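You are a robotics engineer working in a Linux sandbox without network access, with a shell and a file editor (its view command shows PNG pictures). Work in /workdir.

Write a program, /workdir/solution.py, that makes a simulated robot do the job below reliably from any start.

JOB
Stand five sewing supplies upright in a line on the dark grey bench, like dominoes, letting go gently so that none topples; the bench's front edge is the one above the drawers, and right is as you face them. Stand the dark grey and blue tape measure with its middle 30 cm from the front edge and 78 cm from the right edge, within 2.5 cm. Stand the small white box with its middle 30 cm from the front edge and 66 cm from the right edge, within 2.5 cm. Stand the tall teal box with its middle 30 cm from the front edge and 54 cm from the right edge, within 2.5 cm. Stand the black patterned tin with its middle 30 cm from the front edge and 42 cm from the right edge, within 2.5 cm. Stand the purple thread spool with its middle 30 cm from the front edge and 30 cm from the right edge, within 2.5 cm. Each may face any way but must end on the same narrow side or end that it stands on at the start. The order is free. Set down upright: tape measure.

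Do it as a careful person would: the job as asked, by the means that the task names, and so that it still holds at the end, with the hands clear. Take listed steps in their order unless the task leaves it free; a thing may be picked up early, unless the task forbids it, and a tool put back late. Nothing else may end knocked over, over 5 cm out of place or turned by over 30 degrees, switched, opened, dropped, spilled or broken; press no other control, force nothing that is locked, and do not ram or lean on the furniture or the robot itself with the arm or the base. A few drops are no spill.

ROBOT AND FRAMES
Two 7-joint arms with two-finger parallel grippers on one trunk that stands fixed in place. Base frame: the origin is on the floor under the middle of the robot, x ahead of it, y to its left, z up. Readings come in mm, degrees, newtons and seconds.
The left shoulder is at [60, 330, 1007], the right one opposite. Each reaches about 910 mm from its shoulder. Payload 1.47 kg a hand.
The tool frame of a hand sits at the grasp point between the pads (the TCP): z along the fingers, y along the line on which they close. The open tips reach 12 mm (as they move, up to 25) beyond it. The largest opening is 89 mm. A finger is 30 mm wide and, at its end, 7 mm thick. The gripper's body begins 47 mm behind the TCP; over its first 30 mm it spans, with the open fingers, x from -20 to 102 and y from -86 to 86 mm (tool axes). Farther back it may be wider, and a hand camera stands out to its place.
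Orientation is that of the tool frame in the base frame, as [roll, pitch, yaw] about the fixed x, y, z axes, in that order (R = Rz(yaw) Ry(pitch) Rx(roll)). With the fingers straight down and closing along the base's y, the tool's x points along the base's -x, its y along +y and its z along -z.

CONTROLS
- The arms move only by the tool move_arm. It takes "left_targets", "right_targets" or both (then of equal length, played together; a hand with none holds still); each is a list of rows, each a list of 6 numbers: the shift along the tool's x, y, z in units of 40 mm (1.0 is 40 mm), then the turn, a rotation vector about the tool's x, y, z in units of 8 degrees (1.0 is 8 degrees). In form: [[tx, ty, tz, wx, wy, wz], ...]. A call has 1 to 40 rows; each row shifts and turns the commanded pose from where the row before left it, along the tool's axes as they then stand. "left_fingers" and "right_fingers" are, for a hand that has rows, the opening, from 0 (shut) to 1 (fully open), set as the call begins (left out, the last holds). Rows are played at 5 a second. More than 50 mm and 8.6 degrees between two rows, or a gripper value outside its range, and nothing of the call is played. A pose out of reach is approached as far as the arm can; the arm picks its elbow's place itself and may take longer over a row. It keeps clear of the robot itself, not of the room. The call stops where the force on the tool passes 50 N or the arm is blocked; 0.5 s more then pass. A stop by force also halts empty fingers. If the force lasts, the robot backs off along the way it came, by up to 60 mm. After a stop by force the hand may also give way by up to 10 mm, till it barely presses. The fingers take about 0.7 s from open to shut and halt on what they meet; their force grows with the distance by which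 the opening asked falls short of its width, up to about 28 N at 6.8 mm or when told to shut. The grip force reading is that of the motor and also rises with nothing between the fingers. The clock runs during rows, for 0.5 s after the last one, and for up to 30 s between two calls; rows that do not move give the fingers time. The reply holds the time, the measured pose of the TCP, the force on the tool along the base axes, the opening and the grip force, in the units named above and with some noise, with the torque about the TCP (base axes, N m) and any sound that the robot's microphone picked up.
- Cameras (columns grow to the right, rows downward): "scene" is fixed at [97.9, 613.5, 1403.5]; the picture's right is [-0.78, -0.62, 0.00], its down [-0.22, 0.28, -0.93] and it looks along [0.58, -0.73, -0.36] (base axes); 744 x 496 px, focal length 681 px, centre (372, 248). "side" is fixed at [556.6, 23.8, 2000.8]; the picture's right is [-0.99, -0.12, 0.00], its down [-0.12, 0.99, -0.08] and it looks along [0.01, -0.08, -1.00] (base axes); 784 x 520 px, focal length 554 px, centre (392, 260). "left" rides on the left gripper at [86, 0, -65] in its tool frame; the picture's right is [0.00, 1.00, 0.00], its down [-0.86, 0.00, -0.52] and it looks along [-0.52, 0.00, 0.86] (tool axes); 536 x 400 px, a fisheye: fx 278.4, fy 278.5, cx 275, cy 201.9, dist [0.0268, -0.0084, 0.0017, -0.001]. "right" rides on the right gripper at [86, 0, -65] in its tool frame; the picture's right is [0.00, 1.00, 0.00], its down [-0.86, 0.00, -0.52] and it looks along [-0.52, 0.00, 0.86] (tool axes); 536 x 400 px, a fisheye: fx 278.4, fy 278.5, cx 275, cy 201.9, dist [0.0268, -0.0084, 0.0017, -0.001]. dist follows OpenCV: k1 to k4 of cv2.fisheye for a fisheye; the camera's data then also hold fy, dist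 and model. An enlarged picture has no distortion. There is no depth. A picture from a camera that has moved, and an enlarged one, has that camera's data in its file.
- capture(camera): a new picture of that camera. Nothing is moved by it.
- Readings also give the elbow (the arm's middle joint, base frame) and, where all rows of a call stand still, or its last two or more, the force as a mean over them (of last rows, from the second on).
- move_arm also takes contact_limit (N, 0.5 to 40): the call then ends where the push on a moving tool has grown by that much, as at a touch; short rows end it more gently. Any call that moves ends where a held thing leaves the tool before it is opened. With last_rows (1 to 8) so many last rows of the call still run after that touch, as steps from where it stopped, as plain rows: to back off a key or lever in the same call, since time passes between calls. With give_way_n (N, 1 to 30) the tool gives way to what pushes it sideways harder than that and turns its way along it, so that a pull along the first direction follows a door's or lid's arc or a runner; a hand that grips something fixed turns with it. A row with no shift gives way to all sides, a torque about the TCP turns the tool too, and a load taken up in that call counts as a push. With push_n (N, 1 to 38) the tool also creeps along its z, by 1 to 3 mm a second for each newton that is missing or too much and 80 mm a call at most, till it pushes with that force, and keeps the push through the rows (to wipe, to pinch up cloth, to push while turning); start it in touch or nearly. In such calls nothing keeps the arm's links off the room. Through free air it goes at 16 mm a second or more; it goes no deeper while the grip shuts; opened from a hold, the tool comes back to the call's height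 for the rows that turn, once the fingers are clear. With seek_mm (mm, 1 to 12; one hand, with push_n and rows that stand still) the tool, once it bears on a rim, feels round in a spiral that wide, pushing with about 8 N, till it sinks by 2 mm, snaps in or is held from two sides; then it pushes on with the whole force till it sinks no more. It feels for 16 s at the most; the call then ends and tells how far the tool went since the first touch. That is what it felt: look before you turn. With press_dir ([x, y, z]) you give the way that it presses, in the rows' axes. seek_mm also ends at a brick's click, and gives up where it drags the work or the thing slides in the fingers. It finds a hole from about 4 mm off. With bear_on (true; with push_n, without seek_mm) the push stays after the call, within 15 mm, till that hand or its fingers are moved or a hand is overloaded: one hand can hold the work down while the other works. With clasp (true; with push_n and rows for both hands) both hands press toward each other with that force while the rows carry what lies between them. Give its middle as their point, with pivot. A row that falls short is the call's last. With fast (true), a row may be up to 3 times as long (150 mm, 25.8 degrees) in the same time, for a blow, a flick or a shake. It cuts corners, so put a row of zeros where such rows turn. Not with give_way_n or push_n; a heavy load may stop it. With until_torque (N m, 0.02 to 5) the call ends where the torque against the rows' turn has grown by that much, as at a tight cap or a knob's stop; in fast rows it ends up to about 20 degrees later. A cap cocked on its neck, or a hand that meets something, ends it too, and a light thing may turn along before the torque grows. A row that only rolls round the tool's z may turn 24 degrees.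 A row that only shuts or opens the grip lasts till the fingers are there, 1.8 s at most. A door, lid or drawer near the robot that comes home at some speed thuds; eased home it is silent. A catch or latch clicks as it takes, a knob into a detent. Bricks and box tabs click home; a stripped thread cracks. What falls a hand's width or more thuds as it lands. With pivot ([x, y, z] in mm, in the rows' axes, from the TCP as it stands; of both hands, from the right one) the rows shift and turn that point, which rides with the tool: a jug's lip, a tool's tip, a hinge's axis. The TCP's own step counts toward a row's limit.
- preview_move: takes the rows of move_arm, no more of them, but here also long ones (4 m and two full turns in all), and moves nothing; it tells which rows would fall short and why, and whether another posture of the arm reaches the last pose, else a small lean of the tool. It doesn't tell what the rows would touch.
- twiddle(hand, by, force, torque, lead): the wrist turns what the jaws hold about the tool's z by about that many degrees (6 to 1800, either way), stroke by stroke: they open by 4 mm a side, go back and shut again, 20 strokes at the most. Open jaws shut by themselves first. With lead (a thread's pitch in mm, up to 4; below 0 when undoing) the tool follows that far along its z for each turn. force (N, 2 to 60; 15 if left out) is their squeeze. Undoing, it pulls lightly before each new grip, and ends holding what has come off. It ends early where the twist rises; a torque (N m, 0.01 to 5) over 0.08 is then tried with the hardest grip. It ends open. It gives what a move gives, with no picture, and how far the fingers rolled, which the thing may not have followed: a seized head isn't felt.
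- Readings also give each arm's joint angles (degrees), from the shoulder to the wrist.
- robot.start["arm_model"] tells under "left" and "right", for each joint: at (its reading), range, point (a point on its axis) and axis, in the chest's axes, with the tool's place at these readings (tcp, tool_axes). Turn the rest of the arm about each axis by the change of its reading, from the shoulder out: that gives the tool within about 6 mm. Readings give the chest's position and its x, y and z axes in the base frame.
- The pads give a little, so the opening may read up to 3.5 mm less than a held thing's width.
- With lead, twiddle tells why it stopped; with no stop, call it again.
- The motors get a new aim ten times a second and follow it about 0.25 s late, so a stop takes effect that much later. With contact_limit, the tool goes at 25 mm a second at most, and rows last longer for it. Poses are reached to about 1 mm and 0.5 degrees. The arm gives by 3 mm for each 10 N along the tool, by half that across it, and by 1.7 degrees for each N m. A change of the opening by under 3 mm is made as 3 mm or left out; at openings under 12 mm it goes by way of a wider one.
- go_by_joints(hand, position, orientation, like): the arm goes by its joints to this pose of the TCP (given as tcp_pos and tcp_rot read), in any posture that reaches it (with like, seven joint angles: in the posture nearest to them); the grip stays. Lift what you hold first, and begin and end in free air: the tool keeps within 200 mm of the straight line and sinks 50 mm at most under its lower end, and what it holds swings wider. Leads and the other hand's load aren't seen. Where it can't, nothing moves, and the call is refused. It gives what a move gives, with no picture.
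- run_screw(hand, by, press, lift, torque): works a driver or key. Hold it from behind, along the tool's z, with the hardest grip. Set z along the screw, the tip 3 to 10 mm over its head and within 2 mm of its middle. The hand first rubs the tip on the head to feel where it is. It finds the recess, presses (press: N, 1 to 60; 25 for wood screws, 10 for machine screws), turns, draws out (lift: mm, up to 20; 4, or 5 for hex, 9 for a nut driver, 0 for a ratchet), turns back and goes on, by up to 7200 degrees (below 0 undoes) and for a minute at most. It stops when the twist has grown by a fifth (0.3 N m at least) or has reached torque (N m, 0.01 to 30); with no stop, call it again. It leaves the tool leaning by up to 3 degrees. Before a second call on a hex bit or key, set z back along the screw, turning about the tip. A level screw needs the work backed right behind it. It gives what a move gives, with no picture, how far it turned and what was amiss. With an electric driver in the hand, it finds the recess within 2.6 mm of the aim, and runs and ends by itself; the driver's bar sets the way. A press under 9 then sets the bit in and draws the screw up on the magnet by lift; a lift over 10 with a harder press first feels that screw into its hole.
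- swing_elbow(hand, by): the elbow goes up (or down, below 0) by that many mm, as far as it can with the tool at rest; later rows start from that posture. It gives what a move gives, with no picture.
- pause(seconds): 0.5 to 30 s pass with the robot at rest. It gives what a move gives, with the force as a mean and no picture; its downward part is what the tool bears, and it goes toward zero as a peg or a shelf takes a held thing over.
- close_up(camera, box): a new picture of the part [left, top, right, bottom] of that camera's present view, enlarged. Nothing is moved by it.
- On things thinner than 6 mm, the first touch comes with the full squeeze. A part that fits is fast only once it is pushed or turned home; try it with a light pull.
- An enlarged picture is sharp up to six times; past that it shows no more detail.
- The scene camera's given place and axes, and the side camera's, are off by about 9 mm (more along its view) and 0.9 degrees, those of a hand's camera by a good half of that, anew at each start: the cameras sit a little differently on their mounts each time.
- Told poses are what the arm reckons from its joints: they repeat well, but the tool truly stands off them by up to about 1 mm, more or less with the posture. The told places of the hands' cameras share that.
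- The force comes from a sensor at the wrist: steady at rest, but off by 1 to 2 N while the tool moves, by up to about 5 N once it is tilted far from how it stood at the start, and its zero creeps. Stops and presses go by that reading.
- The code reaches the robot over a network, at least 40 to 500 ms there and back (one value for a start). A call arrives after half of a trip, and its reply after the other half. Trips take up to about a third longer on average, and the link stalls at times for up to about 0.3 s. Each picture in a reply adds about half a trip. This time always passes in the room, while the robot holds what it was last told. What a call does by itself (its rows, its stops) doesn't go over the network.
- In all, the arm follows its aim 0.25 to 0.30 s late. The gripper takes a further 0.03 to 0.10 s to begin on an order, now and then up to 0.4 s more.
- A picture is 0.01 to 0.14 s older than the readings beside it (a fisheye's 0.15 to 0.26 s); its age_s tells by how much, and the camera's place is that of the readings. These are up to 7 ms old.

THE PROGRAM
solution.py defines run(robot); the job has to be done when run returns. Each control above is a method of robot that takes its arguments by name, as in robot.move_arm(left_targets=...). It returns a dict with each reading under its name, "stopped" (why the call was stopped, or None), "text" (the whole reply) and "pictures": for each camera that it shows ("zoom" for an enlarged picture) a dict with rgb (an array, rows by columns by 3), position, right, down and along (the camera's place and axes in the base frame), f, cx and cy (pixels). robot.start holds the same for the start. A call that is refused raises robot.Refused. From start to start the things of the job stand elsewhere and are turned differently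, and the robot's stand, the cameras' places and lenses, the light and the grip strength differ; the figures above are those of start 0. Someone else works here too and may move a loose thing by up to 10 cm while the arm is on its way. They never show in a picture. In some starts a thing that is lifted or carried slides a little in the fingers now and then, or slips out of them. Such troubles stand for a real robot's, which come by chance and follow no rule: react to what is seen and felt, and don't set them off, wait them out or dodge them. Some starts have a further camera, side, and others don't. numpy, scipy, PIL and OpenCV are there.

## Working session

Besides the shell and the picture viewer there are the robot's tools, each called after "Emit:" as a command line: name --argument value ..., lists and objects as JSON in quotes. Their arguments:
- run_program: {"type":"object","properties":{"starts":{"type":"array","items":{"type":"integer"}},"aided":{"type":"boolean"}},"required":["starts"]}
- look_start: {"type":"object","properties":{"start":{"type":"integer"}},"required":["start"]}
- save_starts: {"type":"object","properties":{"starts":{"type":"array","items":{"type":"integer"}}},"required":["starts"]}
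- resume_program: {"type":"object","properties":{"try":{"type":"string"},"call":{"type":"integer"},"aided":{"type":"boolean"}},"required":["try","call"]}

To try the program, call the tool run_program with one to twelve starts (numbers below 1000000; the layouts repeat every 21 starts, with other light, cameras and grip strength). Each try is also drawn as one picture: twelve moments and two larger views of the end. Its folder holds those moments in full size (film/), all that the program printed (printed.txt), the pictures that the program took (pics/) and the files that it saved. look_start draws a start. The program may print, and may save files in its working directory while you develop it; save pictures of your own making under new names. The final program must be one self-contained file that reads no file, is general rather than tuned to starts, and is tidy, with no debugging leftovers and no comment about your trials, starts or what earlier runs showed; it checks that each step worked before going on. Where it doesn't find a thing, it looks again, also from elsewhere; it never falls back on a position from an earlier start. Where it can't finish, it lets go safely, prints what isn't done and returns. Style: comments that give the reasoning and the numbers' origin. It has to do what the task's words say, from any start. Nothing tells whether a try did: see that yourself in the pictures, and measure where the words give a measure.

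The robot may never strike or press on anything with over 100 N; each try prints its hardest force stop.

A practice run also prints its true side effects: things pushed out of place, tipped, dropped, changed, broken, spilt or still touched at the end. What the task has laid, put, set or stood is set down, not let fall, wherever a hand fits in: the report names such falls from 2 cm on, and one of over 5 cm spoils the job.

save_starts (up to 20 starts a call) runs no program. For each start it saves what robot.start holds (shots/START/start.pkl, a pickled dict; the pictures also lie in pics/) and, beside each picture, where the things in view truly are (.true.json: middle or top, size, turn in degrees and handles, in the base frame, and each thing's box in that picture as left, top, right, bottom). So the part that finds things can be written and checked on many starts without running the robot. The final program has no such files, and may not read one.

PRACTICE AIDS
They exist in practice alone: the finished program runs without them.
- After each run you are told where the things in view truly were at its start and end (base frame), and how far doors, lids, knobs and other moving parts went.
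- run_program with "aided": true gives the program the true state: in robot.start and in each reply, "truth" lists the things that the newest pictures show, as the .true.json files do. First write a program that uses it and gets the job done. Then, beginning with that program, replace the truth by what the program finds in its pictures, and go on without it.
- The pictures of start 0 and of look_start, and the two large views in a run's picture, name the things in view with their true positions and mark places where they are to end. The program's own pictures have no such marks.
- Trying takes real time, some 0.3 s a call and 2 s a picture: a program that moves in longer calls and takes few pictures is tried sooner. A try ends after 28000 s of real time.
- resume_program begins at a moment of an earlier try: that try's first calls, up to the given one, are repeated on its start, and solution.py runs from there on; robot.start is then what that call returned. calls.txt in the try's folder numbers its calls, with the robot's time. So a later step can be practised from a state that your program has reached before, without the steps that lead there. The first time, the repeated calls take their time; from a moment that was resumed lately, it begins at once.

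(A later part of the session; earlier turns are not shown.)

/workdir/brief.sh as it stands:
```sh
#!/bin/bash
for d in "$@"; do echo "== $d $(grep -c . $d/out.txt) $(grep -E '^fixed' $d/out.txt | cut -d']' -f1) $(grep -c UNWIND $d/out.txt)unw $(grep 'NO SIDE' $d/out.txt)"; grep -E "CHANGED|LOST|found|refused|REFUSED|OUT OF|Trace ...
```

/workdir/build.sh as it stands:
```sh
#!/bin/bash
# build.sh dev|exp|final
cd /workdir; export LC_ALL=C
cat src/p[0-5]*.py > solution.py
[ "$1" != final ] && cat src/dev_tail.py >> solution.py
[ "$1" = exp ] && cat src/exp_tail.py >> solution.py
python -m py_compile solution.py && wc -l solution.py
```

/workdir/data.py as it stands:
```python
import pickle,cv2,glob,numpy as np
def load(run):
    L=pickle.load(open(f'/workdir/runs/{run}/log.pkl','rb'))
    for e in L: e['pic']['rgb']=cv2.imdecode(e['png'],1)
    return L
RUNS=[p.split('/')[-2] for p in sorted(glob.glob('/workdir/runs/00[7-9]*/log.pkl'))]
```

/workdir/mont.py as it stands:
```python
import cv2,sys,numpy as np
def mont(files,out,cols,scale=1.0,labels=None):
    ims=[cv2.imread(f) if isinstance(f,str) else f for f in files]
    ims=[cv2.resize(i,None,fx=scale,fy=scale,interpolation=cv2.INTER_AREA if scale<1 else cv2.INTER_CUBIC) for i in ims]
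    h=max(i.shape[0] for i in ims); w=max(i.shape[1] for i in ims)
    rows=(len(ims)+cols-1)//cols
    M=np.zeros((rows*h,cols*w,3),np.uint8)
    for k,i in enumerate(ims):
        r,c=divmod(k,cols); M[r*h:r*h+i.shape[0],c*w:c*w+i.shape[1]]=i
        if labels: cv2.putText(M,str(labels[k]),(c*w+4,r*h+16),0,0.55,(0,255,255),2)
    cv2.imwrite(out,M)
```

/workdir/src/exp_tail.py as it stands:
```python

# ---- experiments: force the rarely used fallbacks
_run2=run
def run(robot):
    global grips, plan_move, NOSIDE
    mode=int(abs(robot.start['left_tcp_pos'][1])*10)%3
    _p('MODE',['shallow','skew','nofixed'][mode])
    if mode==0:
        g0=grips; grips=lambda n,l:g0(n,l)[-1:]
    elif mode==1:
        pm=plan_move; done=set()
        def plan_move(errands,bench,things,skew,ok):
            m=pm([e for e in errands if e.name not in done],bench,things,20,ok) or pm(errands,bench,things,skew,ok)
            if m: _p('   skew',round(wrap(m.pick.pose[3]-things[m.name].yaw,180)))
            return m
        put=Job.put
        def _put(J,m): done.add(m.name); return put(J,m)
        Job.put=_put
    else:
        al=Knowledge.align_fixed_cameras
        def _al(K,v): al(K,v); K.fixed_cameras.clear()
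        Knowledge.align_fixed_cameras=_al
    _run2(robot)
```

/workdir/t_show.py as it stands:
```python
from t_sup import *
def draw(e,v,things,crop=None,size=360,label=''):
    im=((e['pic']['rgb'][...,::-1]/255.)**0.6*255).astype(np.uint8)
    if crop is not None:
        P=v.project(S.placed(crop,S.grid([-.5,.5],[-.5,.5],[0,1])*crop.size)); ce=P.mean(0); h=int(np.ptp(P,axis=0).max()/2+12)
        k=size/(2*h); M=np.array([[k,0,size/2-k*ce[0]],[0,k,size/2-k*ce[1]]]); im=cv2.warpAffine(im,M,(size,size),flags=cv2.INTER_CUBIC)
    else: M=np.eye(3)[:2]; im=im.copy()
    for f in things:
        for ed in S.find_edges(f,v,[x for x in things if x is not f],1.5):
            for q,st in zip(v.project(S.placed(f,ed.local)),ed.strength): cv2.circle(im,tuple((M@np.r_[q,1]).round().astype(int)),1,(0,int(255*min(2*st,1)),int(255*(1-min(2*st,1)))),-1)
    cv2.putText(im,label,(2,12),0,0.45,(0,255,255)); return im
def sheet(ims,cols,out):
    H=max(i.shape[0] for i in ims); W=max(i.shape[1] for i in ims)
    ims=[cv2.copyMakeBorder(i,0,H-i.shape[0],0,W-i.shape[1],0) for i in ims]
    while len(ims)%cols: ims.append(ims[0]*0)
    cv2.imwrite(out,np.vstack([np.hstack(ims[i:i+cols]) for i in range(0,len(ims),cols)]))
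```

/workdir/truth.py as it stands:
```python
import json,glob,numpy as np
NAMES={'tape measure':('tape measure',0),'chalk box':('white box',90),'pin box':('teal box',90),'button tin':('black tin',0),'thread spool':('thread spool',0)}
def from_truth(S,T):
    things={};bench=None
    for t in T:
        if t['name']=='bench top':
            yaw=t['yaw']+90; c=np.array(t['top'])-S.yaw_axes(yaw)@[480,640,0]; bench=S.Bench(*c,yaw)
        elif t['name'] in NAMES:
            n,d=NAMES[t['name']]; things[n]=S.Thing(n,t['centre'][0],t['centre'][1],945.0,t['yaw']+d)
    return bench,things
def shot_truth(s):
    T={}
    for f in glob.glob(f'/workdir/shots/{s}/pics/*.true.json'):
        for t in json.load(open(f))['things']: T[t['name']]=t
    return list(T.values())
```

```bash
cd /workdir && cp solution.py final_candidate.py && ./build.sh dev
```

```text
1627 solution.py
```

Emit:
run_program --starts '[169,170,153,157,160,154,155,151,152,158,159,162]'

```text
start 169: the program ran to its end; ended at 301 s after 155 calls; force stops 0; side effects: none; picture: runs/016_start169/film.png
truly, at the start (base frame, mm): tape measure middle [710.0, 280.0, 978.0], turned 0.0 degrees; bench top top [1010.0, 140.0, 945.0], turned -90.0 degrees; chalk box middle [727.0, 154.0, 970.0], turned 0.0 degrees; pin box middle [690.0, 46.0, 1012.0], turned -90.0 degrees; button tin middle [670.0, -120.0, 1000.0], turned -90.0 degrees; thread spool middle [828.0, -397.0, 966.0], turned -94.0 degrees
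truly, at the end (base frame, mm): tape measure middle [836.0, 282.0, 978.0], turned 0.0 degrees; bench top top [1010.0, 140.0, 945.0], turned -90.0 degrees; chalk box middle [836.0, 162.0, 970.0], turned 90.0 degrees; pin box middle [834.0, 43.0, 1012.0], turned -89.0 degrees; button tin middle [836.0, -77.0, 1000.0], turned -179.0 degrees; thread spool middle [835.0, -196.0, 966.0], turned -91.0 degrees
truly, parts that move: right bench drawer slides from 0 (shut) to 340 (open) mm: 0 at the start, 0 to 0 on the way, 0 at the end; left bench drawer slides from 0 (shut) to 340 (open) mm: 0 at the start, 0 to 0 on the way, 0 at the end; knurled clamp knob turns from 0 (shut) to 1584 (open) degrees: 0 at the start, 0 to 0 on the way, 0 at the end; clamp bracket slides from -2 (shut) to 0 (open) mm: 0 at the start, 0 to 0 on the way, 0 at the end
All five stand in line; off by (mm): teal box 4, white box 1, thread spool 2, tape measure 1, black tin 2

start 170: the program ran to its end; ended at 278 s after 165 calls; force stops 0; side effects: none; picture: runs/016_start170/film.png
truly, at the start (base frame, mm): tape measure middle [710.0, 230.0, 978.0], turned 0.0 degrees; bench top top [1010.0, 90.0, 945.0], turned -90.0 degrees; chalk box middle [689.0, 126.0, 970.0], turned 0.0 degrees; pin box middle [658.0, -18.0, 1012.0], turned -90.0 degrees; button tin middle [670.0, -170.0, 1000.0], turned -90.0 degrees; thread spool middle [796.0, -408.0, 966.0], turned -36.0 degrees
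truly, at the end (base frame, mm): tape measure middle [836.0, 230.0, 978.0], turned 1.0 degrees; bench top top [1010.0, 90.0, 945.0], turned -90.0 degrees; chalk box middle [836.0, 110.0, 970.0], turned 90.0 degrees; pin box middle [835.0, -10.0, 1012.0], turned -90.0 degrees; button tin middle [836.0, -130.0, 1000.0], turned 180.0 degrees; thread spool middle [835.0, -250.0, 966.0], turned -35.0 degrees
truly, parts that move: right bench drawer slides from 0 (shut) to 340 (open) mm: 0 at the start, 0 to 0 on the way, 0 at the end; left bench drawer slides from 0 (shut) to 340 (open) mm: 0 at the start, 0 to 0 on the way, 0 at the end; knurled clamp knob turns from 0 (shut) to 1584 (open) degrees: 0 at the start, 0 to 0 on the way, 0 at the end; clamp bracket slides from -2 (shut) to 0 (open) mm: 0 at the start, 0 to 0 on the way, 0 at the end
All five stand in line; off by (mm): teal box 1, white box 1, thread spool 1, tape measure 1, black tin 1

start 153: the program ran to its end; ended at 280 s after 149 calls; force stops 0; side effects: none; picture: runs/016_start153/film.png
truly, at the start (base frame, mm): tape measure middle [660.0, 280.0, 978.0], turned 0.0 degrees; bench top top [960.0, 140.0, 945.0], turned -90.0 degrees; chalk box middle [674.0, 150.0, 970.0], turned 0.0 degrees; pin box middle [634.0, 46.0, 1012.0], turned -90.0 degrees; button tin middle [620.0, -120.0, 1000.0], turned -90.0 degrees; thread spool middle [733.0, -353.0, 966.0], turned 47.0 degrees
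truly, at the end (base frame, mm): tape measure middle [787.0, 278.0, 978.0], turned 1.0 degrees; bench top top [960.0, 140.0, 945.0], turned -90.0 degrees; chalk box middle [787.0, 158.0, 970.0], turned 90.0 degrees; pin box middle [785.0, 38.0, 1012.0], turned -90.0 degrees; button tin middle [788.0, -82.0, 1000.0], turned 180.0 degrees; thread spool middle [786.0, -203.0, 966.0], turned 51.0 degrees
truly, parts that move: right bench drawer slides from 0 (shut) to 340 (open) mm: 0 at the start, 0 to 0 on the way, 0 at the end; left bench drawer slides from 0 (shut) to 340 (open) mm: 0 at the start, 0 to 0 on the way, 0 at the end; knurled clamp knob turns from 0 (shut) to 1584 (open) degrees: 0 at the start, 0 to 0 on the way, 0 at the end; clamp bracket slides from -2 (shut) to 0 (open) mm: 0 at the start, 0 to 0 on the way, 0 at the end; clamp washer slides from 0 (shut) to 6 (open) mm: 0 at the start, 0 to 0 on the way, 0 at the end
All five stand in line; off by (mm): teal box 1, white box 1, thread spool 2, tape measure 1, black tin 3

start 157: the program ran to its end; ended at 373 s after 229 calls; force stops 0; side effects: none; picture: runs/016_start157/film.png
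truly, at the start (base frame, mm): tape measure middle [610.0, 280.0, 978.0], turned 0.0 degrees; bench top top [910.0, 140.0, 945.0], turned -90.0 degrees; chalk box middle [599.0, 190.0, 970.0], turned 0.0 degrees; pin box middle [553.0, 88.0, 1012.0], turned -90.0 degrees; button tin middle [570.0, -120.0, 1000.0], turned -90.0 degrees; thread spool middle [657.0, -442.0, 966.0], turned -55.0 degrees
truly, at the end (base frame, mm): tape measure middle [723.0, 282.0, 978.0], turned 0.0 degrees; bench top top [910.0, 140.0, 945.0], turned -90.0 degrees; chalk box middle [737.0, 162.0, 970.0], turned 80.0 degrees; pin box middle [736.0, 43.0, 1012.0], turned -90.0 degrees; button tin middle [738.0, -77.0, 1000.0], turned 10.0 degrees; thread spool middle [736.0, -197.0, 966.0], turned -63.0 degrees; hex key middle [750.0, 400.0, 947.0], turned -80.0 degrees
truly, parts that move: right bench drawer slides from 0 (shut) to 340 (open) mm: 0 at the start, 0 to 0 on the way, 0 at the end; knurled clamp knob turns from 0 (shut) to 1584 (open) degrees: 0 at the start, 0 to 0 on the way, 0 at the end; clamp bracket slides from -2 (shut) to 0 (open) mm: 0 at the start, 0 to 0 on the way, 0 at the end; clamp washer slides from 0 (shut) to 6 (open) mm: 0 at the start, 0 to 0 on the way, 0 at the end
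All five stand in line; off by (mm): teal box 0, white box 1, thread spool 1, tape measure 7, black tin 2

start 160: the program ran to its end; ended at 259 s after 154 calls; force stops 0; side effects: none; picture: runs/016_start160/film.png
truly, at the start (base frame, mm): tape measure middle [710.0, 330.0, 978.0], turned 0.0 degrees; bench top top [1010.0, 190.0, 945.0], turned -90.0 degrees; chalk box middle [718.0, 236.0, 970.0], turned 0.0 degrees; pin box middle [689.0, 116.0, 1012.0], turned -90.0 degrees; button tin middle [670.0, -70.0, 1000.0], turned -90.0 degrees; thread spool middle [558.0, -378.0, 966.0], turned -33.0 degrees
truly, at the end (base frame, mm): tape measure middle [837.0, 332.0, 978.0], turned 0.0 degrees; bench top top [1010.0, 190.0, 945.0], turned -90.0 degrees; chalk box middle [837.0, 212.0, 970.0], turned 90.0 degrees; pin box middle [836.0, 92.0, 1012.0], turned -90.0 degrees; button tin middle [832.0, -30.0, 1000.0], turned -169.0 degrees; thread spool middle [836.0, -148.0, 966.0], turned -54.0 degrees
truly, parts that move: right bench drawer slides from 0 (shut) to 340 (open) mm: 0 at the start, 0 to 0 on the way, 0 at the end; left bench drawer slides from 0 (shut) to 340 (open) mm: 0 at the start, 0 to 0 on the way, 0 at the end; clamp bracket slides from -2 (shut) to 0 (open) mm: 0 at the start, 0 to 0 on the way, 0 at the end; knurled clamp knob turns from 0 (shut) to 1584 (open) degrees: 0 at the start, 0 to 0 on the way, 0 at the end
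All five stand in line; off by (mm): teal box 1, white box 1, thread spool 1, tape measure 2, black tin 4

start 154: the program ran to its end; ended at 308 s after 180 calls; force stops 0; side effects: none; picture: runs/016_start154/film.png
truly, at the start (base frame, mm): tape measure middle [610.0, 230.0, 978.0], turned 0.0 degrees; bench top top [910.0, 90.0, 945.0], turned -90.0 degrees; chalk box middle [594.0, 152.0, 970.0], turned 0.0 degrees; pin box middle [544.0, -9.0, 1012.0], turned -90.0 degrees; button tin middle [570.0, -170.0, 1000.0], turned -90.0 degrees; thread spool middle [575.0, -510.0, 966.0], turned -157.0 degrees
truly, at the end (base frame, mm): tape measure middle [737.0, 232.0, 978.0], turned 1.0 degrees; bench top top [910.0, 90.0, 945.0], turned -90.0 degrees; chalk box middle [736.0, 111.0, 970.0], turned 90.0 degrees; pin box middle [735.0, -7.0, 1012.0], turned -90.0 degrees; button tin middle [734.0, -129.0, 1000.0], turned 180.0 degrees; thread spool middle [736.0, -248.0, 966.0], turned -146.0 degrees; hex key middle [750.0, 350.0, 947.0], turned -80.0 degrees
truly, parts that move: right bench drawer slides from 0 (shut) to 340 (open) mm: 0 at the start, 0 to 0 on the way, 0 at the end; knurled clamp knob turns from 0 (shut) to 1584 (open) degrees: 0 at the start, 0 to 0 on the way, 0 at the end; clamp bracket slides from -2 (shut) to 0 (open) mm: 0 at the start, 0 to 0 on the way, 0 at the end; left bench drawer slides from 0 (shut) to 340 (open) mm: 0 at the start, 0 to 0 on the way, 0 at the end; clamp washer slides from 0 (shut) to 6 (open) mm: 0 at the start, 0 to 0 on the way, 0 at the end
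All five stand in line; off by (mm): teal box 2, white box 1, thread spool 1, tape measure 1, black tin 1

start 155: the program ran to its end; ended at 261 s after 151 calls; force stops 0; side effects: none; picture: runs/016_start155/film.png
truly, at the start (base frame, mm): tape measure middle [610.0, 280.0, 978.0], turned 0.0 degrees; bench top top [910.0, 140.0, 945.0], turned -90.0 degrees; chalk box middle [593.0, 161.0, 970.0], turned 0.0 degrees; pin box middle [575.0, 72.0, 1012.0], turned -90.0 degrees; button tin middle [570.0, -120.0, 1000.0], turned -90.0 degrees; thread spool middle [518.0, -328.0, 966.0], turned -21.0 degrees; right bench drawer middle [625.0, -144.0, 847.0], slid to 0.0 (shut 0.0, open 340.0)
truly, at the end (base frame, mm): tape measure middle [737.0, 280.0, 978.0], turned 1.0 degrees; bench top top [910.0, 140.0, 945.0], turned -90.0 degrees; chalk box middle [737.0, 159.0, 970.0], turned 90.0 degrees; pin box middle [737.0, 42.0, 1012.0], turned -90.0 degrees; button tin middle [735.0, -79.0, 1000.0], turned -180.0 degrees; thread spool middle [736.0, -201.0, 966.0], turned -27.0 degrees; hex key middle [750.0, 400.0, 947.0], turned -80.0 degrees
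truly, parts that move: right bench drawer slides from 0 (shut) to 340 (open) mm: 0 at the start, 0 to 0 on the way, 0 at the end; knurled clamp knob turns from 0 (shut) to 1584 (open) degrees: 0 at the start, 0 to 0 on the way, 0 at the end; clamp bracket slides from -2 (shut) to 0 (open) mm: 0 at the start, 0 to 0 on the way, 0 at the end; left bench drawer slides from 0 (shut) to 340 (open) mm: 0 at the start, 0 to 0 on the way, 0 at the end; clamp washer slides from 0 (shut) to 6 (open) mm: 0 at the start, 0 to 0 on the way, 0 at the end
All five stand in line; off by (mm): teal box 1, white box 1, thread spool 1, tape measure 1, black tin 1

start 151: the program ran to its end; ended at 256 s after 149 calls; force stops 0; side effects: none; picture: runs/016_start151/film.png
truly, at the start (base frame, mm): tape measure middle [610.0, 330.0, 978.0], turned 0.0 degrees; bench top top [910.0, 190.0, 945.0], turned -90.0 degrees; chalk box middle [592.0, 206.0, 970.0], turned 0.0 degrees; pin box middle [533.0, 87.0, 1012.0], turned -90.0 degrees; button tin middle [570.0, -70.0, 1000.0], turned -90.0 degrees; thread spool middle [496.0, -8.0, 966.0], turned -91.0 degrees
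truly, at the end (base frame, mm): tape measure middle [736.0, 332.0, 978.0], turned 0.0 degrees; bench top top [910.0, 190.0, 945.0], turned -90.0 degrees; chalk box middle [737.0, 212.0, 970.0], turned 90.0 degrees; pin box middle [735.0, 94.0, 1012.0], turned -90.0 degrees; button tin middle [733.0, -27.0, 1000.0], turned 180.0 degrees; thread spool middle [735.0, -147.0, 966.0], turned -130.0 degrees; hex key middle [750.0, 450.0, 947.0], turned -80.0 degrees
truly, parts that move: right bench drawer slides from 0 (shut) to 340 (open) mm: 0 at the start, 0 to 0 on the way, 0 at the end; knurled clamp knob turns from 0 (shut) to 1584 (open) degrees: 0 at the start, 0 to 0 on the way, 0 at the end; left bench drawer slides from 0 (shut) to 340 (open) mm: 0 at the start, 0 to 0 on the way, 0 at the end; clamp bracket slides from -2 (shut) to 0 (open) mm: 0 at the start, 0 to 0 on the way, 0 at the end; clamp washer slides from 0 (shut) to 6 (open) mm: 0 at the start, 0 to 0 on the way, 0 at the end
All five stand in line; off by (mm): teal box 1, white box 1, thread spool 2, tape measure 1, black tin 2

start 152: the program ran to its end; ended at 266 s after 153 calls; force stops 0; side effects: none; picture: runs/016_start152/film.png
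truly, at the start (base frame, mm): tape measure middle [610.0, 330.0, 978.0], turned 0.0 degrees; bench top top [910.0, 190.0, 945.0], turned -90.0 degrees; chalk box middle [618.0, 159.0, 970.0], turned 0.0 degrees; pin box middle [567.0, 48.0, 1012.0], turned -90.0 degrees; button tin middle [570.0, -70.0, 1000.0], turned -90.0 degrees; thread spool middle [491.0, -146.0, 966.0], turned -41.0 degrees
truly, at the end (base frame, mm): tape measure middle [737.0, 327.0, 978.0], turned 1.0 degrees; bench top top [910.0, 190.0, 945.0], turned -90.0 degrees; chalk box middle [735.0, 207.0, 970.0], turned 90.0 degrees; pin box middle [735.0, 87.0, 1012.0], turned -90.0 degrees; button tin middle [734.0, -31.0, 1000.0], turned -180.0 degrees; thread spool middle [735.0, -152.0, 966.0], turned -47.0 degrees; hex key middle [750.0, 450.0, 947.0], turned -80.0 degrees
truly, parts that move: right bench drawer slides from 0 (shut) to 340 (open) mm: 0 at the start, 0 to 0 on the way, 0 at the end; knurled clamp knob turns from 0 (shut) to 1584 (open) degrees: 0 at the start, 0 to 0 on the way, 0 at the end; left bench drawer slides from 0 (shut) to 340 (open) mm: 0 at the start, 0 to 0 on the way, 0 at the end; clamp bracket slides from -2 (shut) to 0 (open) mm: 0 at the start, 0 to 0 on the way, 0 at the end; clamp washer slides from 0 (shut) to 6 (open) mm: 0 at the start, 0 to 0 on the way, 0 at the end
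All five stand in line; off by (mm): teal box 1, white box 1, thread spool 2, tape measure 3, black tin 1

start 158: the program ran to its end; ended at 255 s after 169 calls; force stops 0; side effects: none; picture: runs/016_start158/film.png
truly, at the start (base frame, mm): tape measure middle [660.0, 280.0, 978.0], turned 0.0 degrees; bench top top [960.0, 140.0, 945.0], turned -90.0 degrees; chalk box middle [638.0, 162.0, 970.0], turned 0.0 degrees; pin box middle [604.0, 52.0, 1012.0], turned -90.0 degrees; button tin middle [620.0, -120.0, 1000.0], turned -90.0 degrees; thread spool middle [542.0, -461.0, 966.0], turned 169.0 degrees
truly, at the end (base frame, mm): tape measure middle [787.0, 279.0, 978.0], turned 0.0 degrees; bench top top [960.0, 140.0, 945.0], turned -90.0 degrees; chalk box middle [784.0, 159.0, 970.0], turned 90.0 degrees; pin box middle [786.0, 39.0, 1012.0], turned -90.0 degrees; button tin middle [783.0, -80.0, 1000.0], turned -180.0 degrees; thread spool middle [786.0, -199.0, 966.0], turned 171.0 degrees
truly, parts that move: right bench drawer slides from 0 (shut) to 340 (open) mm: 0 at the start, 0 to 0 on the way, 0 at the end; knurled clamp knob turns from 0 (shut) to 1584 (open) degrees: 0 at the start, 0 to 0 on the way, 0 at the end; left bench drawer slides from 0 (shut) to 340 (open) mm: 0 at the start, 0 to 0 on the way, 0 at the end; clamp bracket slides from -2 (shut) to 0 (open) mm: 0 at the start, 0 to 0 on the way, 0 at the end; clamp washer slides from 0 (shut) to 6 (open) mm: 0 at the start, 0 to 0 on the way, 0 at the end; single stitch key slides from 0 (shut) to 2 (open) mm: -0 at the start, -0 to -0 on the way, -0 at the end
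All five stand in line; off by (mm): teal box 1, white box 1, thread spool 1, tape measure 1, black tin 2

start 159: the program ran to its end; ended at 323 s after 180 calls; force stops 0; side effects: none; picture: runs/016_start159/film.png
truly, at the start (base frame, mm): tape measure middle [610.0, 280.0, 978.0], turned 0.0 degrees; bench top top [910.0, 140.0, 945.0], turned -90.0 degrees; chalk box middle [589.0, 116.0, 970.0], turned 0.0 degrees; pin box middle [565.0, -1.0, 1012.0], turned -90.0 degrees; button tin middle [570.0, -120.0, 1000.0], turned -90.0 degrees; thread spool middle [816.0, -266.0, 966.0], turned 41.0 degrees
truly, at the end (base frame, mm): tape measure middle [737.0, 282.0, 978.0], turned 0.0 degrees; bench top top [910.0, 140.0, 945.0], turned -90.0 degrees; chalk box middle [735.0, 163.0, 970.0], turned 90.0 degrees; pin box middle [736.0, 42.0, 1012.0], turned -90.0 degrees; button tin middle [735.0, -78.0, 1000.0], turned 180.0 degrees; thread spool middle [737.0, -198.0, 966.0], turned 48.0 degrees; hex key middle [750.0, 400.0, 947.0], turned -80.0 degrees
truly, parts that move: right bench drawer slides from 0 (shut) to 340 (open) mm: 0 at the start, 0 to 0 on the way, 0 at the end; knurled clamp knob turns from 0 (shut) to 1584 (open) degrees: 0 at the start, 0 to 0 on the way, 0 at the end; clamp bracket slides from -2 (shut) to 0 (open) mm: 0 at the start, 0 to 0 on the way, 0 at the end; clamp washer slides from 0 (shut) to 6 (open) mm: 0 at the start, 0 to 0 on the way, 0 at the end
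All five stand in line; off by (mm): teal box 1, white box 2, thread spool 1, tape measure 1, black tin 2

start 162: the program ran to its end; ended at 285 s after 176 calls; force stops 0; side effects: none; picture: runs/016_start162/film.png
truly, at the start (base frame, mm): tape measure middle [660.0, 330.0, 978.0], turned 0.0 degrees; bench top top [960.0, 190.0, 945.0], turned -90.0 degrees; chalk box middle [671.0, 178.0, 970.0], turned 0.0 degrees; pin box middle [651.0, 71.0, 1012.0], turned -90.0 degrees; button tin middle [620.0, -70.0, 1000.0], turned -90.0 degrees; thread spool middle [777.0, -313.0, 966.0], turned 43.0 degrees
truly, at the end (base frame, mm): tape measure middle [787.0, 333.0, 978.0], turned 0.0 degrees; bench top top [960.0, 190.0, 945.0], turned -90.0 degrees; chalk box middle [789.0, 213.0, 970.0], turned 90.0 degrees; pin box middle [787.0, 94.0, 1012.0], turned -90.0 degrees; button tin middle [784.0, -29.0, 1000.0], turned 180.0 degrees; thread spool middle [789.0, -148.0, 966.0], turned 47.0 degrees
truly, parts that move: right bench drawer slides from 0 (shut) to 340 (open) mm: 0 at the start, 0 to 0 on the way, 0 at the end; knurled clamp knob turns from 0 (shut) to 1584 (open) degrees: 0 at the start, 0 to 0 on the way, 0 at the end; left bench drawer slides from 0 (shut) to 340 (open) mm: 0 at the start, 0 to 0 on the way, 0 at the end; clamp bracket slides from -2 (shut) to 0 (open) mm: 0 at the start, 0 to 0 on the way, 0 at the end; clamp washer slides from 0 (shut) to 6 (open) mm: 0 at the start, 0 to 0 on the way, 0 at the end
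All five stand in line; off by (mm): teal box 1, white box 2, thread spool 3, tape measure 1, black tin 2
```

```bash
cd /workdir && ./brief.sh runs/016_*; grep -H UNWIND runs/016_*/out.txt | cut -c1-260
```

```text
== runs/016_start151 45 fixed ['scene' 0unw NO SIDE CAMERA
== runs/016_start152 46 fixed ['scene' 1unw NO SIDE CAMERA
== runs/016_start153 45 fixed ['scene' 0unw NO SIDE CAMERA
== runs/016_start154 49 fixed ['scene', 'side' 1unw 
  check#37 thread spool tol=6.0 ok=False CHANGED thr by 56.9mm -6deg  [tea0.00/0.0 whi0.00/0.0 thr1.00/2.0 tap0.00/0.0 bla0.00/0.0] 0.1s
== runs/016_start155 47 fixed ['scene' 0unw NO SIDE CAMERA
== runs/016_start157 80 fixed ['scene', 'side' 0unw 
  check#24 black tin tol=2.5 ok=False CHANGED bla by 3.0mm -1deg  [tea1.00/1.8 whi1.00/2.7 thr1.00/5.5 tap0.97/2.6 bla0.77/2.4] 0.4s
  check#30 black tin tol=6.0 ok=False  LOST {'black tin'} [tea0.98/0.2 whi0.00/0.0 thr0.99/1.8 tap0.00/0.0 bla0.48/1.0] 0.2s
  refused plan black tin right [ 569. -118. 1030.   91.   25.] [ 736.  -77. 1030.    0.   25.]
  check#37 black tin tol=6.0 ok=False  LOST {'black tin'} [tea1.00/0.3 whi0.00/0.0 thr0.98/1.7 tap0.00/0.0 bla0.48/1.0] 0.2s
  refused plan black tin right [ 569. -118. 1030.   91.   25.] [ 736.  -77. 1030.    0.   25.]
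  refused plan black tin right [ 569. -118. 1034.   91.   30.] [ 736.  -77. 1034.    0.   30.]
  refused plan black tin right [ 569. -118. 1034.   91.   30.] [ 736.  -77. 1034.   10.   30.]
  refused plan black tin right [ 569. -118. 1030.   91.   25.] [ 736.  -77. 1030.   10.   25.]
  check#74 black tin tol=6.0 ok=False  LOST {'black tin'} [tea1.00/0.5 whi0.00/0.0 thr1.00/1.7 tap0.00/0.0 bla0.40/1.0] 0.2s
  refused plan black tin right [ 569. -118. 1034.   91.   30.] [ 736.  -77. 1034.   10.   30.]
  refused plan black tin right [ 569. -118. 1030.   91.   25.] [ 736.  -77. 1030.   10.   25.]
  refused plan black tin right [ 569. -118. 1037.   91.   35.] [ 736.  -77. 1037.   10.   35.]
  check#81 black tin tol=6.0 ok=False  LOST {'black tin'} [tea1.00/0.4 whi0.00/0.0 thr1.00/1.8 tap0.00/0.0 bla0.52/1.0] 0.2s
  refused plan black tin right [ 569. -118. 1034.   91.   30.] [ 736.  -77. 1034.   10.   30.]
  refused plan black tin right [ 569. -118. 1030.   91.   25.] [ 736.  -77. 1030.   10.   25.]
  refused plan black tin right [ 569. -118. 1037.   91.   35.] [ 736.  -77. 1037.   10.   35.]
  refused plan black tin right [ 569. -118. 1027.   91.   20.] [ 736.  -77. 1027.   20.   20.]
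== runs/016_start158 47 fixed ['scene', 'side' 0unw 
== runs/016_start159 49 fixed ['scene', 'side' 0unw 
  check#37 thread spool tol=6.0 ok=False  LOST {'thread spool'} [tea0.98/0.1 whi0.00/0.0 thr0.00/2.0 tap0.00/0.0 bla0.00/0.0] 0.1s
  check#38 None tol=None ok=False CHANGED thr by 62.3mm -1deg  [tea1.00/1.0 whi1.00/3.0 thr1.00/4.8 tap0.96/2.2 bla0.87/1.5] 0.2s
== runs/016_start160 46 fixed ['scene' 1unw NO SIDE CAMERA
== runs/016_start162 48 fixed ['scene', 'side' 0unw 
  check#27 white box tol=6.0 ok=False CHANGED whi by 69.8mm 2deg  [tea1.00/0.5 whi1.00/1.5 thr0.00/0.0 tap1.00/0.1 bla0.00/0.0] 0.3s
== runs/016_start169 46 fixed ['scene' 1unw NO SIDE CAMERA
== runs/016_start170 44 fixed ['scene', 'side' 0unw 
runs/016_start152/out.txt:  UNWIND right [57.9, -50.5, -45.4, 94.7, -40.7, 94.1, 2.8] -> [-2.9, -22.0, -25.6, 97.3, 2.6, 80.5, -28.7] 224.4 [430.4, -550.1, 1250.1] [-179.9, -25.1, 0.1]
runs/016_start154/out.txt:  UNWIND right [52.9, -46.6, -46.2, 95.0, -35.6, 91.3, -0.3] -> [-3.1, -21.9, -25.3, 97.3, 2.3, 80.6, -28.5] 221.3 [430.3, -549.8, 1249.7] [179.8, -24.8, 0.1]
runs/016_start160/out.txt:  UNWIND right [107.8, -61.1, -33.5, 101.9, -74.8, 104.8, 47.2] -> [12.1, -29.2, -4.2, 108.0, -7.8, 61.6, 8.8] 255.5 [499.8, -300.3, 1289.6] [180.0, -39.9, 0.1]
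runs/016_start169/out.txt:  UNWIND right [67.4, -58.1, -42.6, 94.1, -49.9, 101.0, 9.2] -> [-3.5, -22.0, -24.9, 97.4, 2.5, 80.5, -28.5] 252.6 [429.9, -549.7, 1249.9] [179.8, -25.0, 0.0]
```

View /workdir/runs/016_start157/film.png

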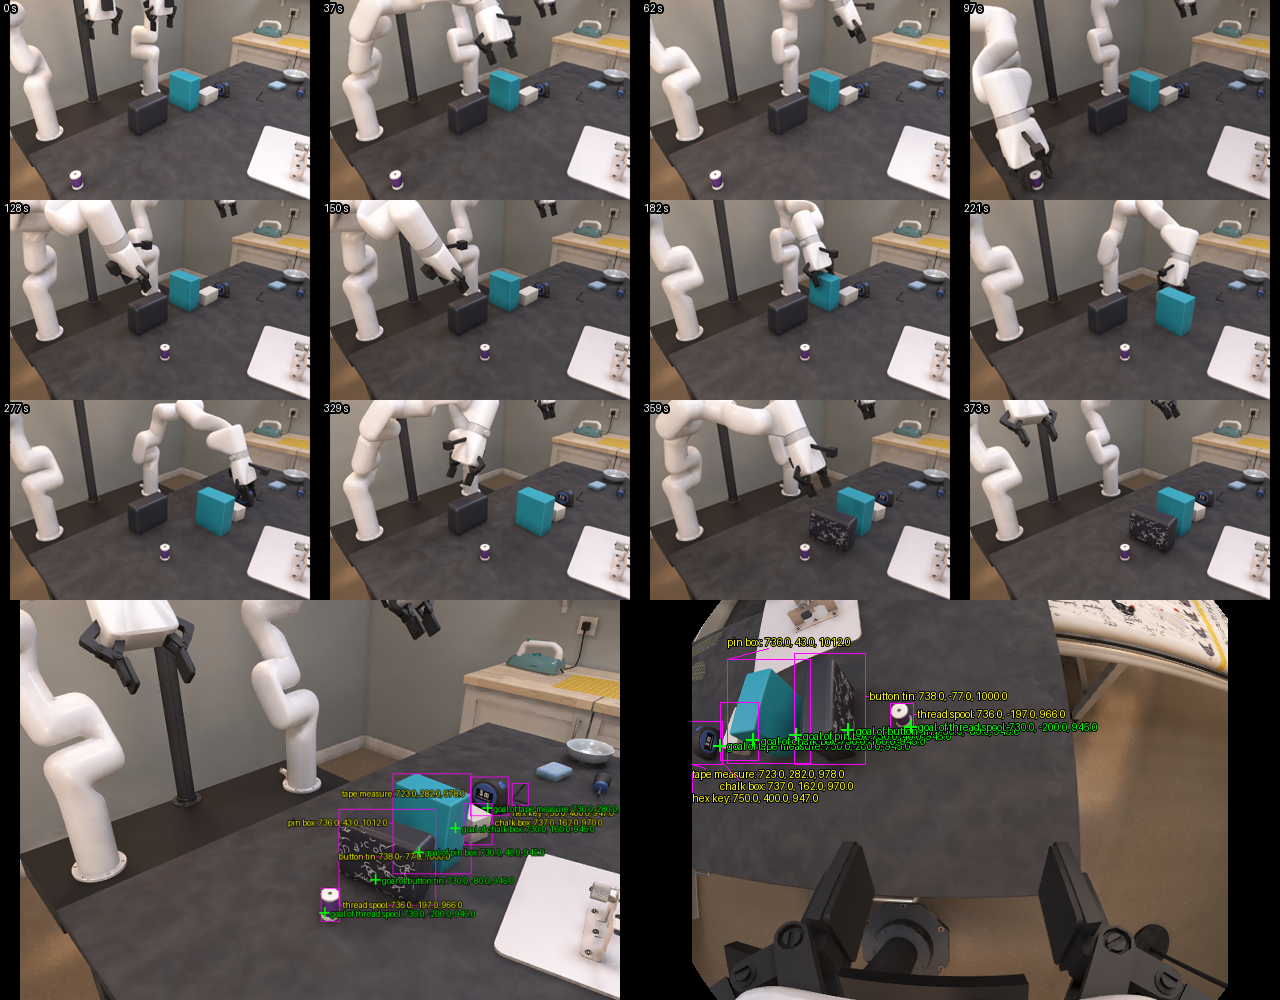

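```bash
cd /workdir && cat runs/016_start157/out.txt | cut -c1-220; cat t_look.py; cat lib.py
```

```text
sketch True Bench(x=np.float64(437.9550513100414), y=np.float64(-496.87694417655837), z=np.float64(951.845877009642), yaw=np.float64(0.0)) tea(557,92,176) 0.7s
measure True (436.3357055203039, -497.143111186817, 945.7454171264828, 0.01654364053766848) 0.88 tea(553,88,180) whi(599,190,90) thr(657,-441,1) tap(609,280,-0) bla(574,-119,88) set() 0.97 0.98 0.91 0.93 0.65 6.4s
fixed ['scene', 'side'] {'left': [-7.0, 3.1, -7.8, -0.6, -0.0, -0.2], 'right': [3.4, 3.6, 3.1, 0.1, 0.5, -0.1], 'scene': [4.5, 4.6, 6.9, 0.5, -0.2, 0.2], 'side': [-2.7, -5.4, -3.6, -0.4, 0.5, 0.2]}
thread spool right t=67.4 pick [ 657. -441.  979.    1.   25.] place [ 736. -197.  979.    0.   25.] cost 25 vias 0 lift 10 2.5s
  check#14 thread spool tol=2.5 ok=True   [tea1.00/1.5 whi1.00/2.7 thr1.00/5.6 tap0.96/2.6 bla0.80/2.2] 0.1s
  check#17 thread spool tol=6.0 ok=True   [tea0.00/0.0 whi0.00/0.0 thr1.00/2.0 tap0.00/0.0 bla1.00/0.1] 0.0s
  check#18 thread spool tol=6.0 ok=True   [tea1.00/1.5 whi1.00/2.7 thr1.00/3.8 tap0.96/2.6 bla0.82/1.7] 0.1s
  pick True width 27.2
   stop t=111.4 right tcp=[736.7, -197.0, 980.1] w=26.8 F=[-0.3, 1.2, -2.4] lim=3 stopped in row 13 (right hand): the forc
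  check#21 thread spool tol=0.0 ok=False thr by 1.3mm 0deg bla by 6.7mm 5deg  [tea1.00/1.9 whi1.00/2.9 thr1.00/5.7 tap0.97/2.6 bla0.79/1.8] 0.1s
  put: miss 1.1 tea(553,88,180) whi(599,190,90) thr(736,-196,1) tap(609,280,-0) bla(568,-116,92)
black tin right t=118.0 pick [ 568. -116. 1030.   92.   25.] place [ 736.  -77. 1030.    0.   25.] cost 23 vias 0 lift 10 1.4s
  check#24 black tin tol=2.5 ok=False CHANGED bla by 3.0mm -1deg  [tea1.00/1.8 whi1.00/2.7 thr1.00/5.5 tap0.97/2.6 bla0.77/2.4] 0.4s
  pick False width 83.2
black tin right t=126.8 pick [ 569. -118. 1030.   91.   25.] place [ 736.  -77. 1030.    0.   25.] cost 23 vias 0 lift 10 1.5s
  check#27 black tin tol=2.5 ok=True   [tea1.00/1.8 whi1.00/2.7 thr0.99/5.7 tap0.97/2.6 bla0.75/2.4] 0.3s
  check#30 black tin tol=6.0 ok=False  LOST {'black tin'} [tea0.98/0.2 whi0.00/0.0 thr0.99/1.8 tap0.00/0.0 bla0.48/1.0] 0.2s
  check#31 None tol=None ok=True   [tea1.00/1.8 whi1.00/2.7 thr0.99/5.7 tap0.97/2.6 bla0.78/2.4] 0.4s
  pick False width 83.2
  refused plan black tin right [ 569. -118. 1030.   91.   25.] [ 736.  -77. 1030.    0.   25.]
black tin right t=142.4 pick [ 569. -118. 1034.   91.   30.] place [ 736.  -77. 1034.    0.   30.] cost 25 vias 0 lift 10 1.6s
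  check#34 black tin tol=2.5 ok=True   [tea1.00/1.9 whi1.00/2.7 thr1.00/5.5 tap0.97/2.6 bla0.80/2.5] 0.4s
  check#37 black tin tol=6.0 ok=False  LOST {'black tin'} [tea1.00/0.3 whi0.00/0.0 thr0.98/1.7 tap0.00/0.0 bla0.48/1.0] 0.2s
  check#38 None tol=None ok=True   [tea1.00/1.9 whi1.00/2.7 thr1.00/5.5 tap0.97/2.6 bla0.78/2.4] 0.3s
  pick False width 83.2
  refused plan black tin right [ 569. -118. 1030.   91.   25.] [ 736.  -77. 1030.    0.   25.]
  refused plan black tin right [ 569. -118. 1034.   91.   30.] [ 736.  -77. 1034.    0.   30.]
teal box left t=165.8 pick [ 553.   88. 1058.   -0.   30.] place [ 736.   43. 1058.    0.   30.] cost 26 vias 0 lift 10 1.4s
  check#41 teal box tol=2.5 ok=True   [tea1.00/2.3 whi0.99/4.7 thr1.00/5.2 tap0.97/4.2 bla0.91/2.5] 0.1s
  check#44 teal box tol=6.0 ok=True   [tea1.00/1.0 whi0.99/2.0 thr0.99/1.6 tap0.95/1.5 bla0.86/0.7] 0.0s
  check#45 teal box tol=6.0 ok=True   [tea0.97/1.5 whi1.00/4.2 thr1.00/4.0 tap0.94/4.0 bla0.85/2.2] 0.1s
  pick True width 60.0
   stop t=194.5 left tcp=[737.0, 43.4, 1058.8] w=60.0 F=[1.0, 0.7, 0.7] lim=3 stopped in row 13 (left hand): the force
  check#48 teal box tol=0.0 ok=False tea by 0.7mm -0deg  [tea1.00/2.2 whi1.00/2.1 thr0.99/5.5 tap0.95/3.7 bla0.91/2.0] 0.1s
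  put: miss 0.3 tea(736,43,-0) whi(599,190,90) thr(736,-196,1) tap(609,280,-0) bla(569,-118,91)
white box left t=199.9 pick [599. 190. 978. -90.  25.] place [736. 163. 978. -10.  25.] cost 23 vias 0 lift 10 1.2s
  check#51 white box tol=2.5 ok=True   [tea1.00/2.2 whi1.00/4.0 thr1.00/3.7 tap0.92/3.9 bla0.90/1.7] 0.1s
  check#54 white box tol=6.0 ok=True   [tea1.00/0.3 whi1.00/2.0 thr0.00/0.0 tap0.99/1.7 bla0.00/0.0] 0.0s
  check#55 white box tol=6.0 ok=True   [tea1.00/1.9 whi0.92/1.6 thr1.00/3.7 tap0.96/0.1 bla0.91/1.7] 0.1s
  pick True width 49.2
   stop t=235.6 left tcp=[736.8, 162.8, 977.7] w=49.2 F=[0.3, 0.3, 1.0] lim=3 stopped in row 13 (left hand): the force
  check#58 white box tol=0.0 ok=False whi by 0.3mm 0deg  [tea1.00/2.7 whi1.00/4.4 thr1.00/3.9 tap0.93/0.7 bla0.85/2.1] 0.1s
  put: miss 0.5 tea(736,43,-0) whi(737,163,-10) thr(736,-196,1) tap(609,280,-0) bla(569,-118,91)
tape measure left t=242.3 pick [609. 280. 987.  -0.  25.] place [736. 283. 987.   0.  25.] cost 13 vias 0 lift 10 0.5s
  check#61 tape measure tol=2.5 ok=True   [tea1.00/2.1 whi1.00/3.8 thr1.00/3.7 tap0.94/5.3 bla0.92/1.9] 0.1s
  check#64 tape measure tol=6.0 ok=True   [tea1.00/0.3 whi1.00/1.4 thr0.00/0.0 tap0.93/3.0 bla0.00/0.0] 0.1s
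  check#65 tape measure tol=6.0 ok=True   [tea1.00/1.7 whi1.00/3.1 thr1.00/3.7 tap0.81/3.4 bla0.91/1.7] 0.1s
  pick True width 31.9
   stop t=273.6 left tcp=[735.8, 282.6, 997.3] w=31.9 F=[1.1, 0.4, 2.0] lim=3 stopped in row 4 (left hand): the force 
   stop t=275.4 left tcp=[735.7, 282.6, 997.3] w=31.9 F=[0.8, 0.5, 1.6] lim=3 stopped in row 4 (left hand): the force 
  check#68 tape measure tol=0.0 ok=False tap by 6.1mm 0deg  [tea1.00/2.3 whi1.00/4.4 thr1.00/3.7 tap0.68/5.8 bla0.90/1.9] 0.1s
  put: miss 6.5 tea(736,43,-0) whi(737,163,-10) thr(736,-196,1) tap(730,282,0) bla(569,-118,91)
  refused plan black tin right [ 569. -118. 1034.   91.   30.] [ 736.  -77. 1034.   10.   30.]
  refused plan black tin right [ 569. -118. 1030.   91.   25.] [ 736.  -77. 1030.   10.   25.]
black tin right t=287.4 pick [ 569. -118. 1037.   91.   35.] place [ 736.  -77. 1037.   10.   35.] cost 34 vias 0 lift 10 0.4s
  check#71 black tin tol=2.5 ok=True   [tea0.99/2.3 whi1.00/2.4 thr1.00/5.4 tap0.62/2.8 bla0.76/2.5] 0.4s
  check#74 black tin tol=6.0 ok=False  LOST {'black tin'} [tea1.00/0.5 whi0.00/0.0 thr1.00/1.7 tap0.00/0.0 bla0.40/1.0] 0.2s
  check#75 None tol=None ok=True   [tea0.99/2.3 whi1.00/2.4 thr1.00/5.4 tap0.63/2.8 bla0.74/2.5] 0.4s
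  pick False width 83.2
  refused plan black tin right [ 569. -118. 1034.   91.   30.] [ 736.  -77. 1034.   10.   30.]
  refused plan black tin right [ 569. -118. 1030.   91.   25.] [ 736.  -77. 1030.   10.   25.]
  refused plan black tin right [ 569. -118. 1037.   91.   35.] [ 736.  -77. 1037.   10.   35.]
black tin right t=302.6 pick [ 569. -118. 1027.   91.   20.] place [ 736.  -77. 1027.   20.   20.] cost 34 vias 0 lift 10 0.4s
  check#78 black tin tol=2.5 ok=True   [tea1.00/2.1 whi1.00/2.4 thr0.99/5.7 tap0.63/2.8 bla0.75/2.3] 0.3s
  check#81 black tin tol=6.0 ok=False  LOST {'black tin'} [tea1.00/0.4 whi0.00/0.0 thr1.00/1.8 tap0.00/0.0 bla0.52/1.0] 0.2s
  check#82 None tol=None ok=True   [tea1.00/2.1 whi1.00/2.4 thr0.99/5.7 tap0.63/2.8 bla0.74/2.3] 0.3s
  pick False width 83.2
  refused plan black tin right [ 569. -118. 1034.   91.   30.] [ 736.  -77. 1034.   10.   30.]
  refused plan black tin right [ 569. -118. 1030.   91.   25.] [ 736.  -77. 1030.   10.   25.]
  refused plan black tin right [ 569. -118. 1037.   91.   35.] [ 736.  -77. 1037.   10.   35.]
  refused plan black tin right [ 569. -118. 1027.   91.   20.] [ 736.  -77. 1027.   20.   20.]
black tin right t=317.2 pick [ 569. -118. 1034.  -89.   30.] place [ 736.  -77. 1034.   10.   30.] cost 40 vias 0 lift 10 0.2s
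  check#85 black tin tol=2.5 ok=True   [tea1.00/1.8 whi1.00/2.4 thr0.98/5.7 tap0.63/2.8 bla0.83/2.5] 0.4s
  check#88 black tin tol=6.0 ok=True   [tea1.00/0.1 whi0.00/0.0 thr0.98/2.0 tap0.00/0.0 bla0.66/1.0] 0.2s
  check#89 black tin tol=6.0 ok=True   [tea1.00/1.7 whi1.00/2.4 thr0.99/5.7 tap0.63/2.8 bla0.78/1.5] 0.3s
  pick True width 60.0
   stop t=354.7 right tcp=[735.5, -76.7, 1035.2] w=60.0 F=[-0.7, 1.0, -4.0] lim=3 stopped in row 12 (right hand): the forc
  check#92 black tin tol=0.0 ok=False bla by 1.4mm -0deg  [tea1.00/2.5 whi1.00/3.1 thr0.99/5.7 tap0.59/3.7 bla0.75/2.5] 0.3s
  put: miss 2.1 tea(736,43,-0) whi(737,163,-10) thr(736,-196,1) tap(730,282,0) bla(735,-76,10)
  check#95 None tol=None ok=True   [tea1.00/2.6 whi1.00/4.2 thr0.99/5.1 tap0.71/5.0 bla0.75/2.8] 0.1s
"t_look.py run idx[,idx] [crop name]: draw the recorded check views"
from t_show import *
def restore(st):
    class R: start={'pictures':{c:0 for c in st['fixed']}}
    K=S.Knowledge(R); K.mounts={c:m.copy() for c,m in st['mounts'].items()}; K.bench=S.Bench(*st['bench']); K.take_grey(K.bench,[[20,100],[420,900]],[])
    K.things={n:S.Thing(n,*t) for n,t in st['things'].items()}; K.lost=set(st['lost']); return K
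def views_at(L,i):
    st=L[i]['check']; K=restore(st)
    return K,[K.view(e['camera'],{'pictures':{e['camera']:e['pic']}},e['readings']) for e in L[i:i+st['n']]],st
if __name__=='__main__':
    L=load(sys.argv[1]); ims=[]
    for i in map(int,sys.argv[2].split(',')):
        K,V,st=views_at(L,i); crop=K.things[getattr(S,sys.argv[3])] if len(sys.argv)>3 else None
        for e,v in zip(L[i:],V): ims.append(draw(e,v,list(K.things.values()),crop,label=f"{i} {e['camera']}"))
    sheet(ims,4 if len(sys.argv)>3 else 2,'viz/a.png')
import sys,types,glob,numpy as np,cv2,time
from truth import *
from data import *
from mont import mont
S=types.ModuleType('S'); sys.modules['S']=S
exec(compile(''.join(open(f).read() for f in sorted(glob.glob('/workdir/src/p[1-5]*.py'))),'/workdir/_all.py','exec'),S.__dict__)
open('/workdir/_all.py','w').write(''.join(open(f).read() for f in sorted(glob.glob('/workdir/src/p[1-5]*.py'))))
def new_mounts(): return {c:np.zeros(6) for c in('left','right','scene','side')}
def view(e,m): return S.View(e['camera'],e['pic'],e['readings'],m)
def tr(e): return from_truth(S,e['truth'].values())
```

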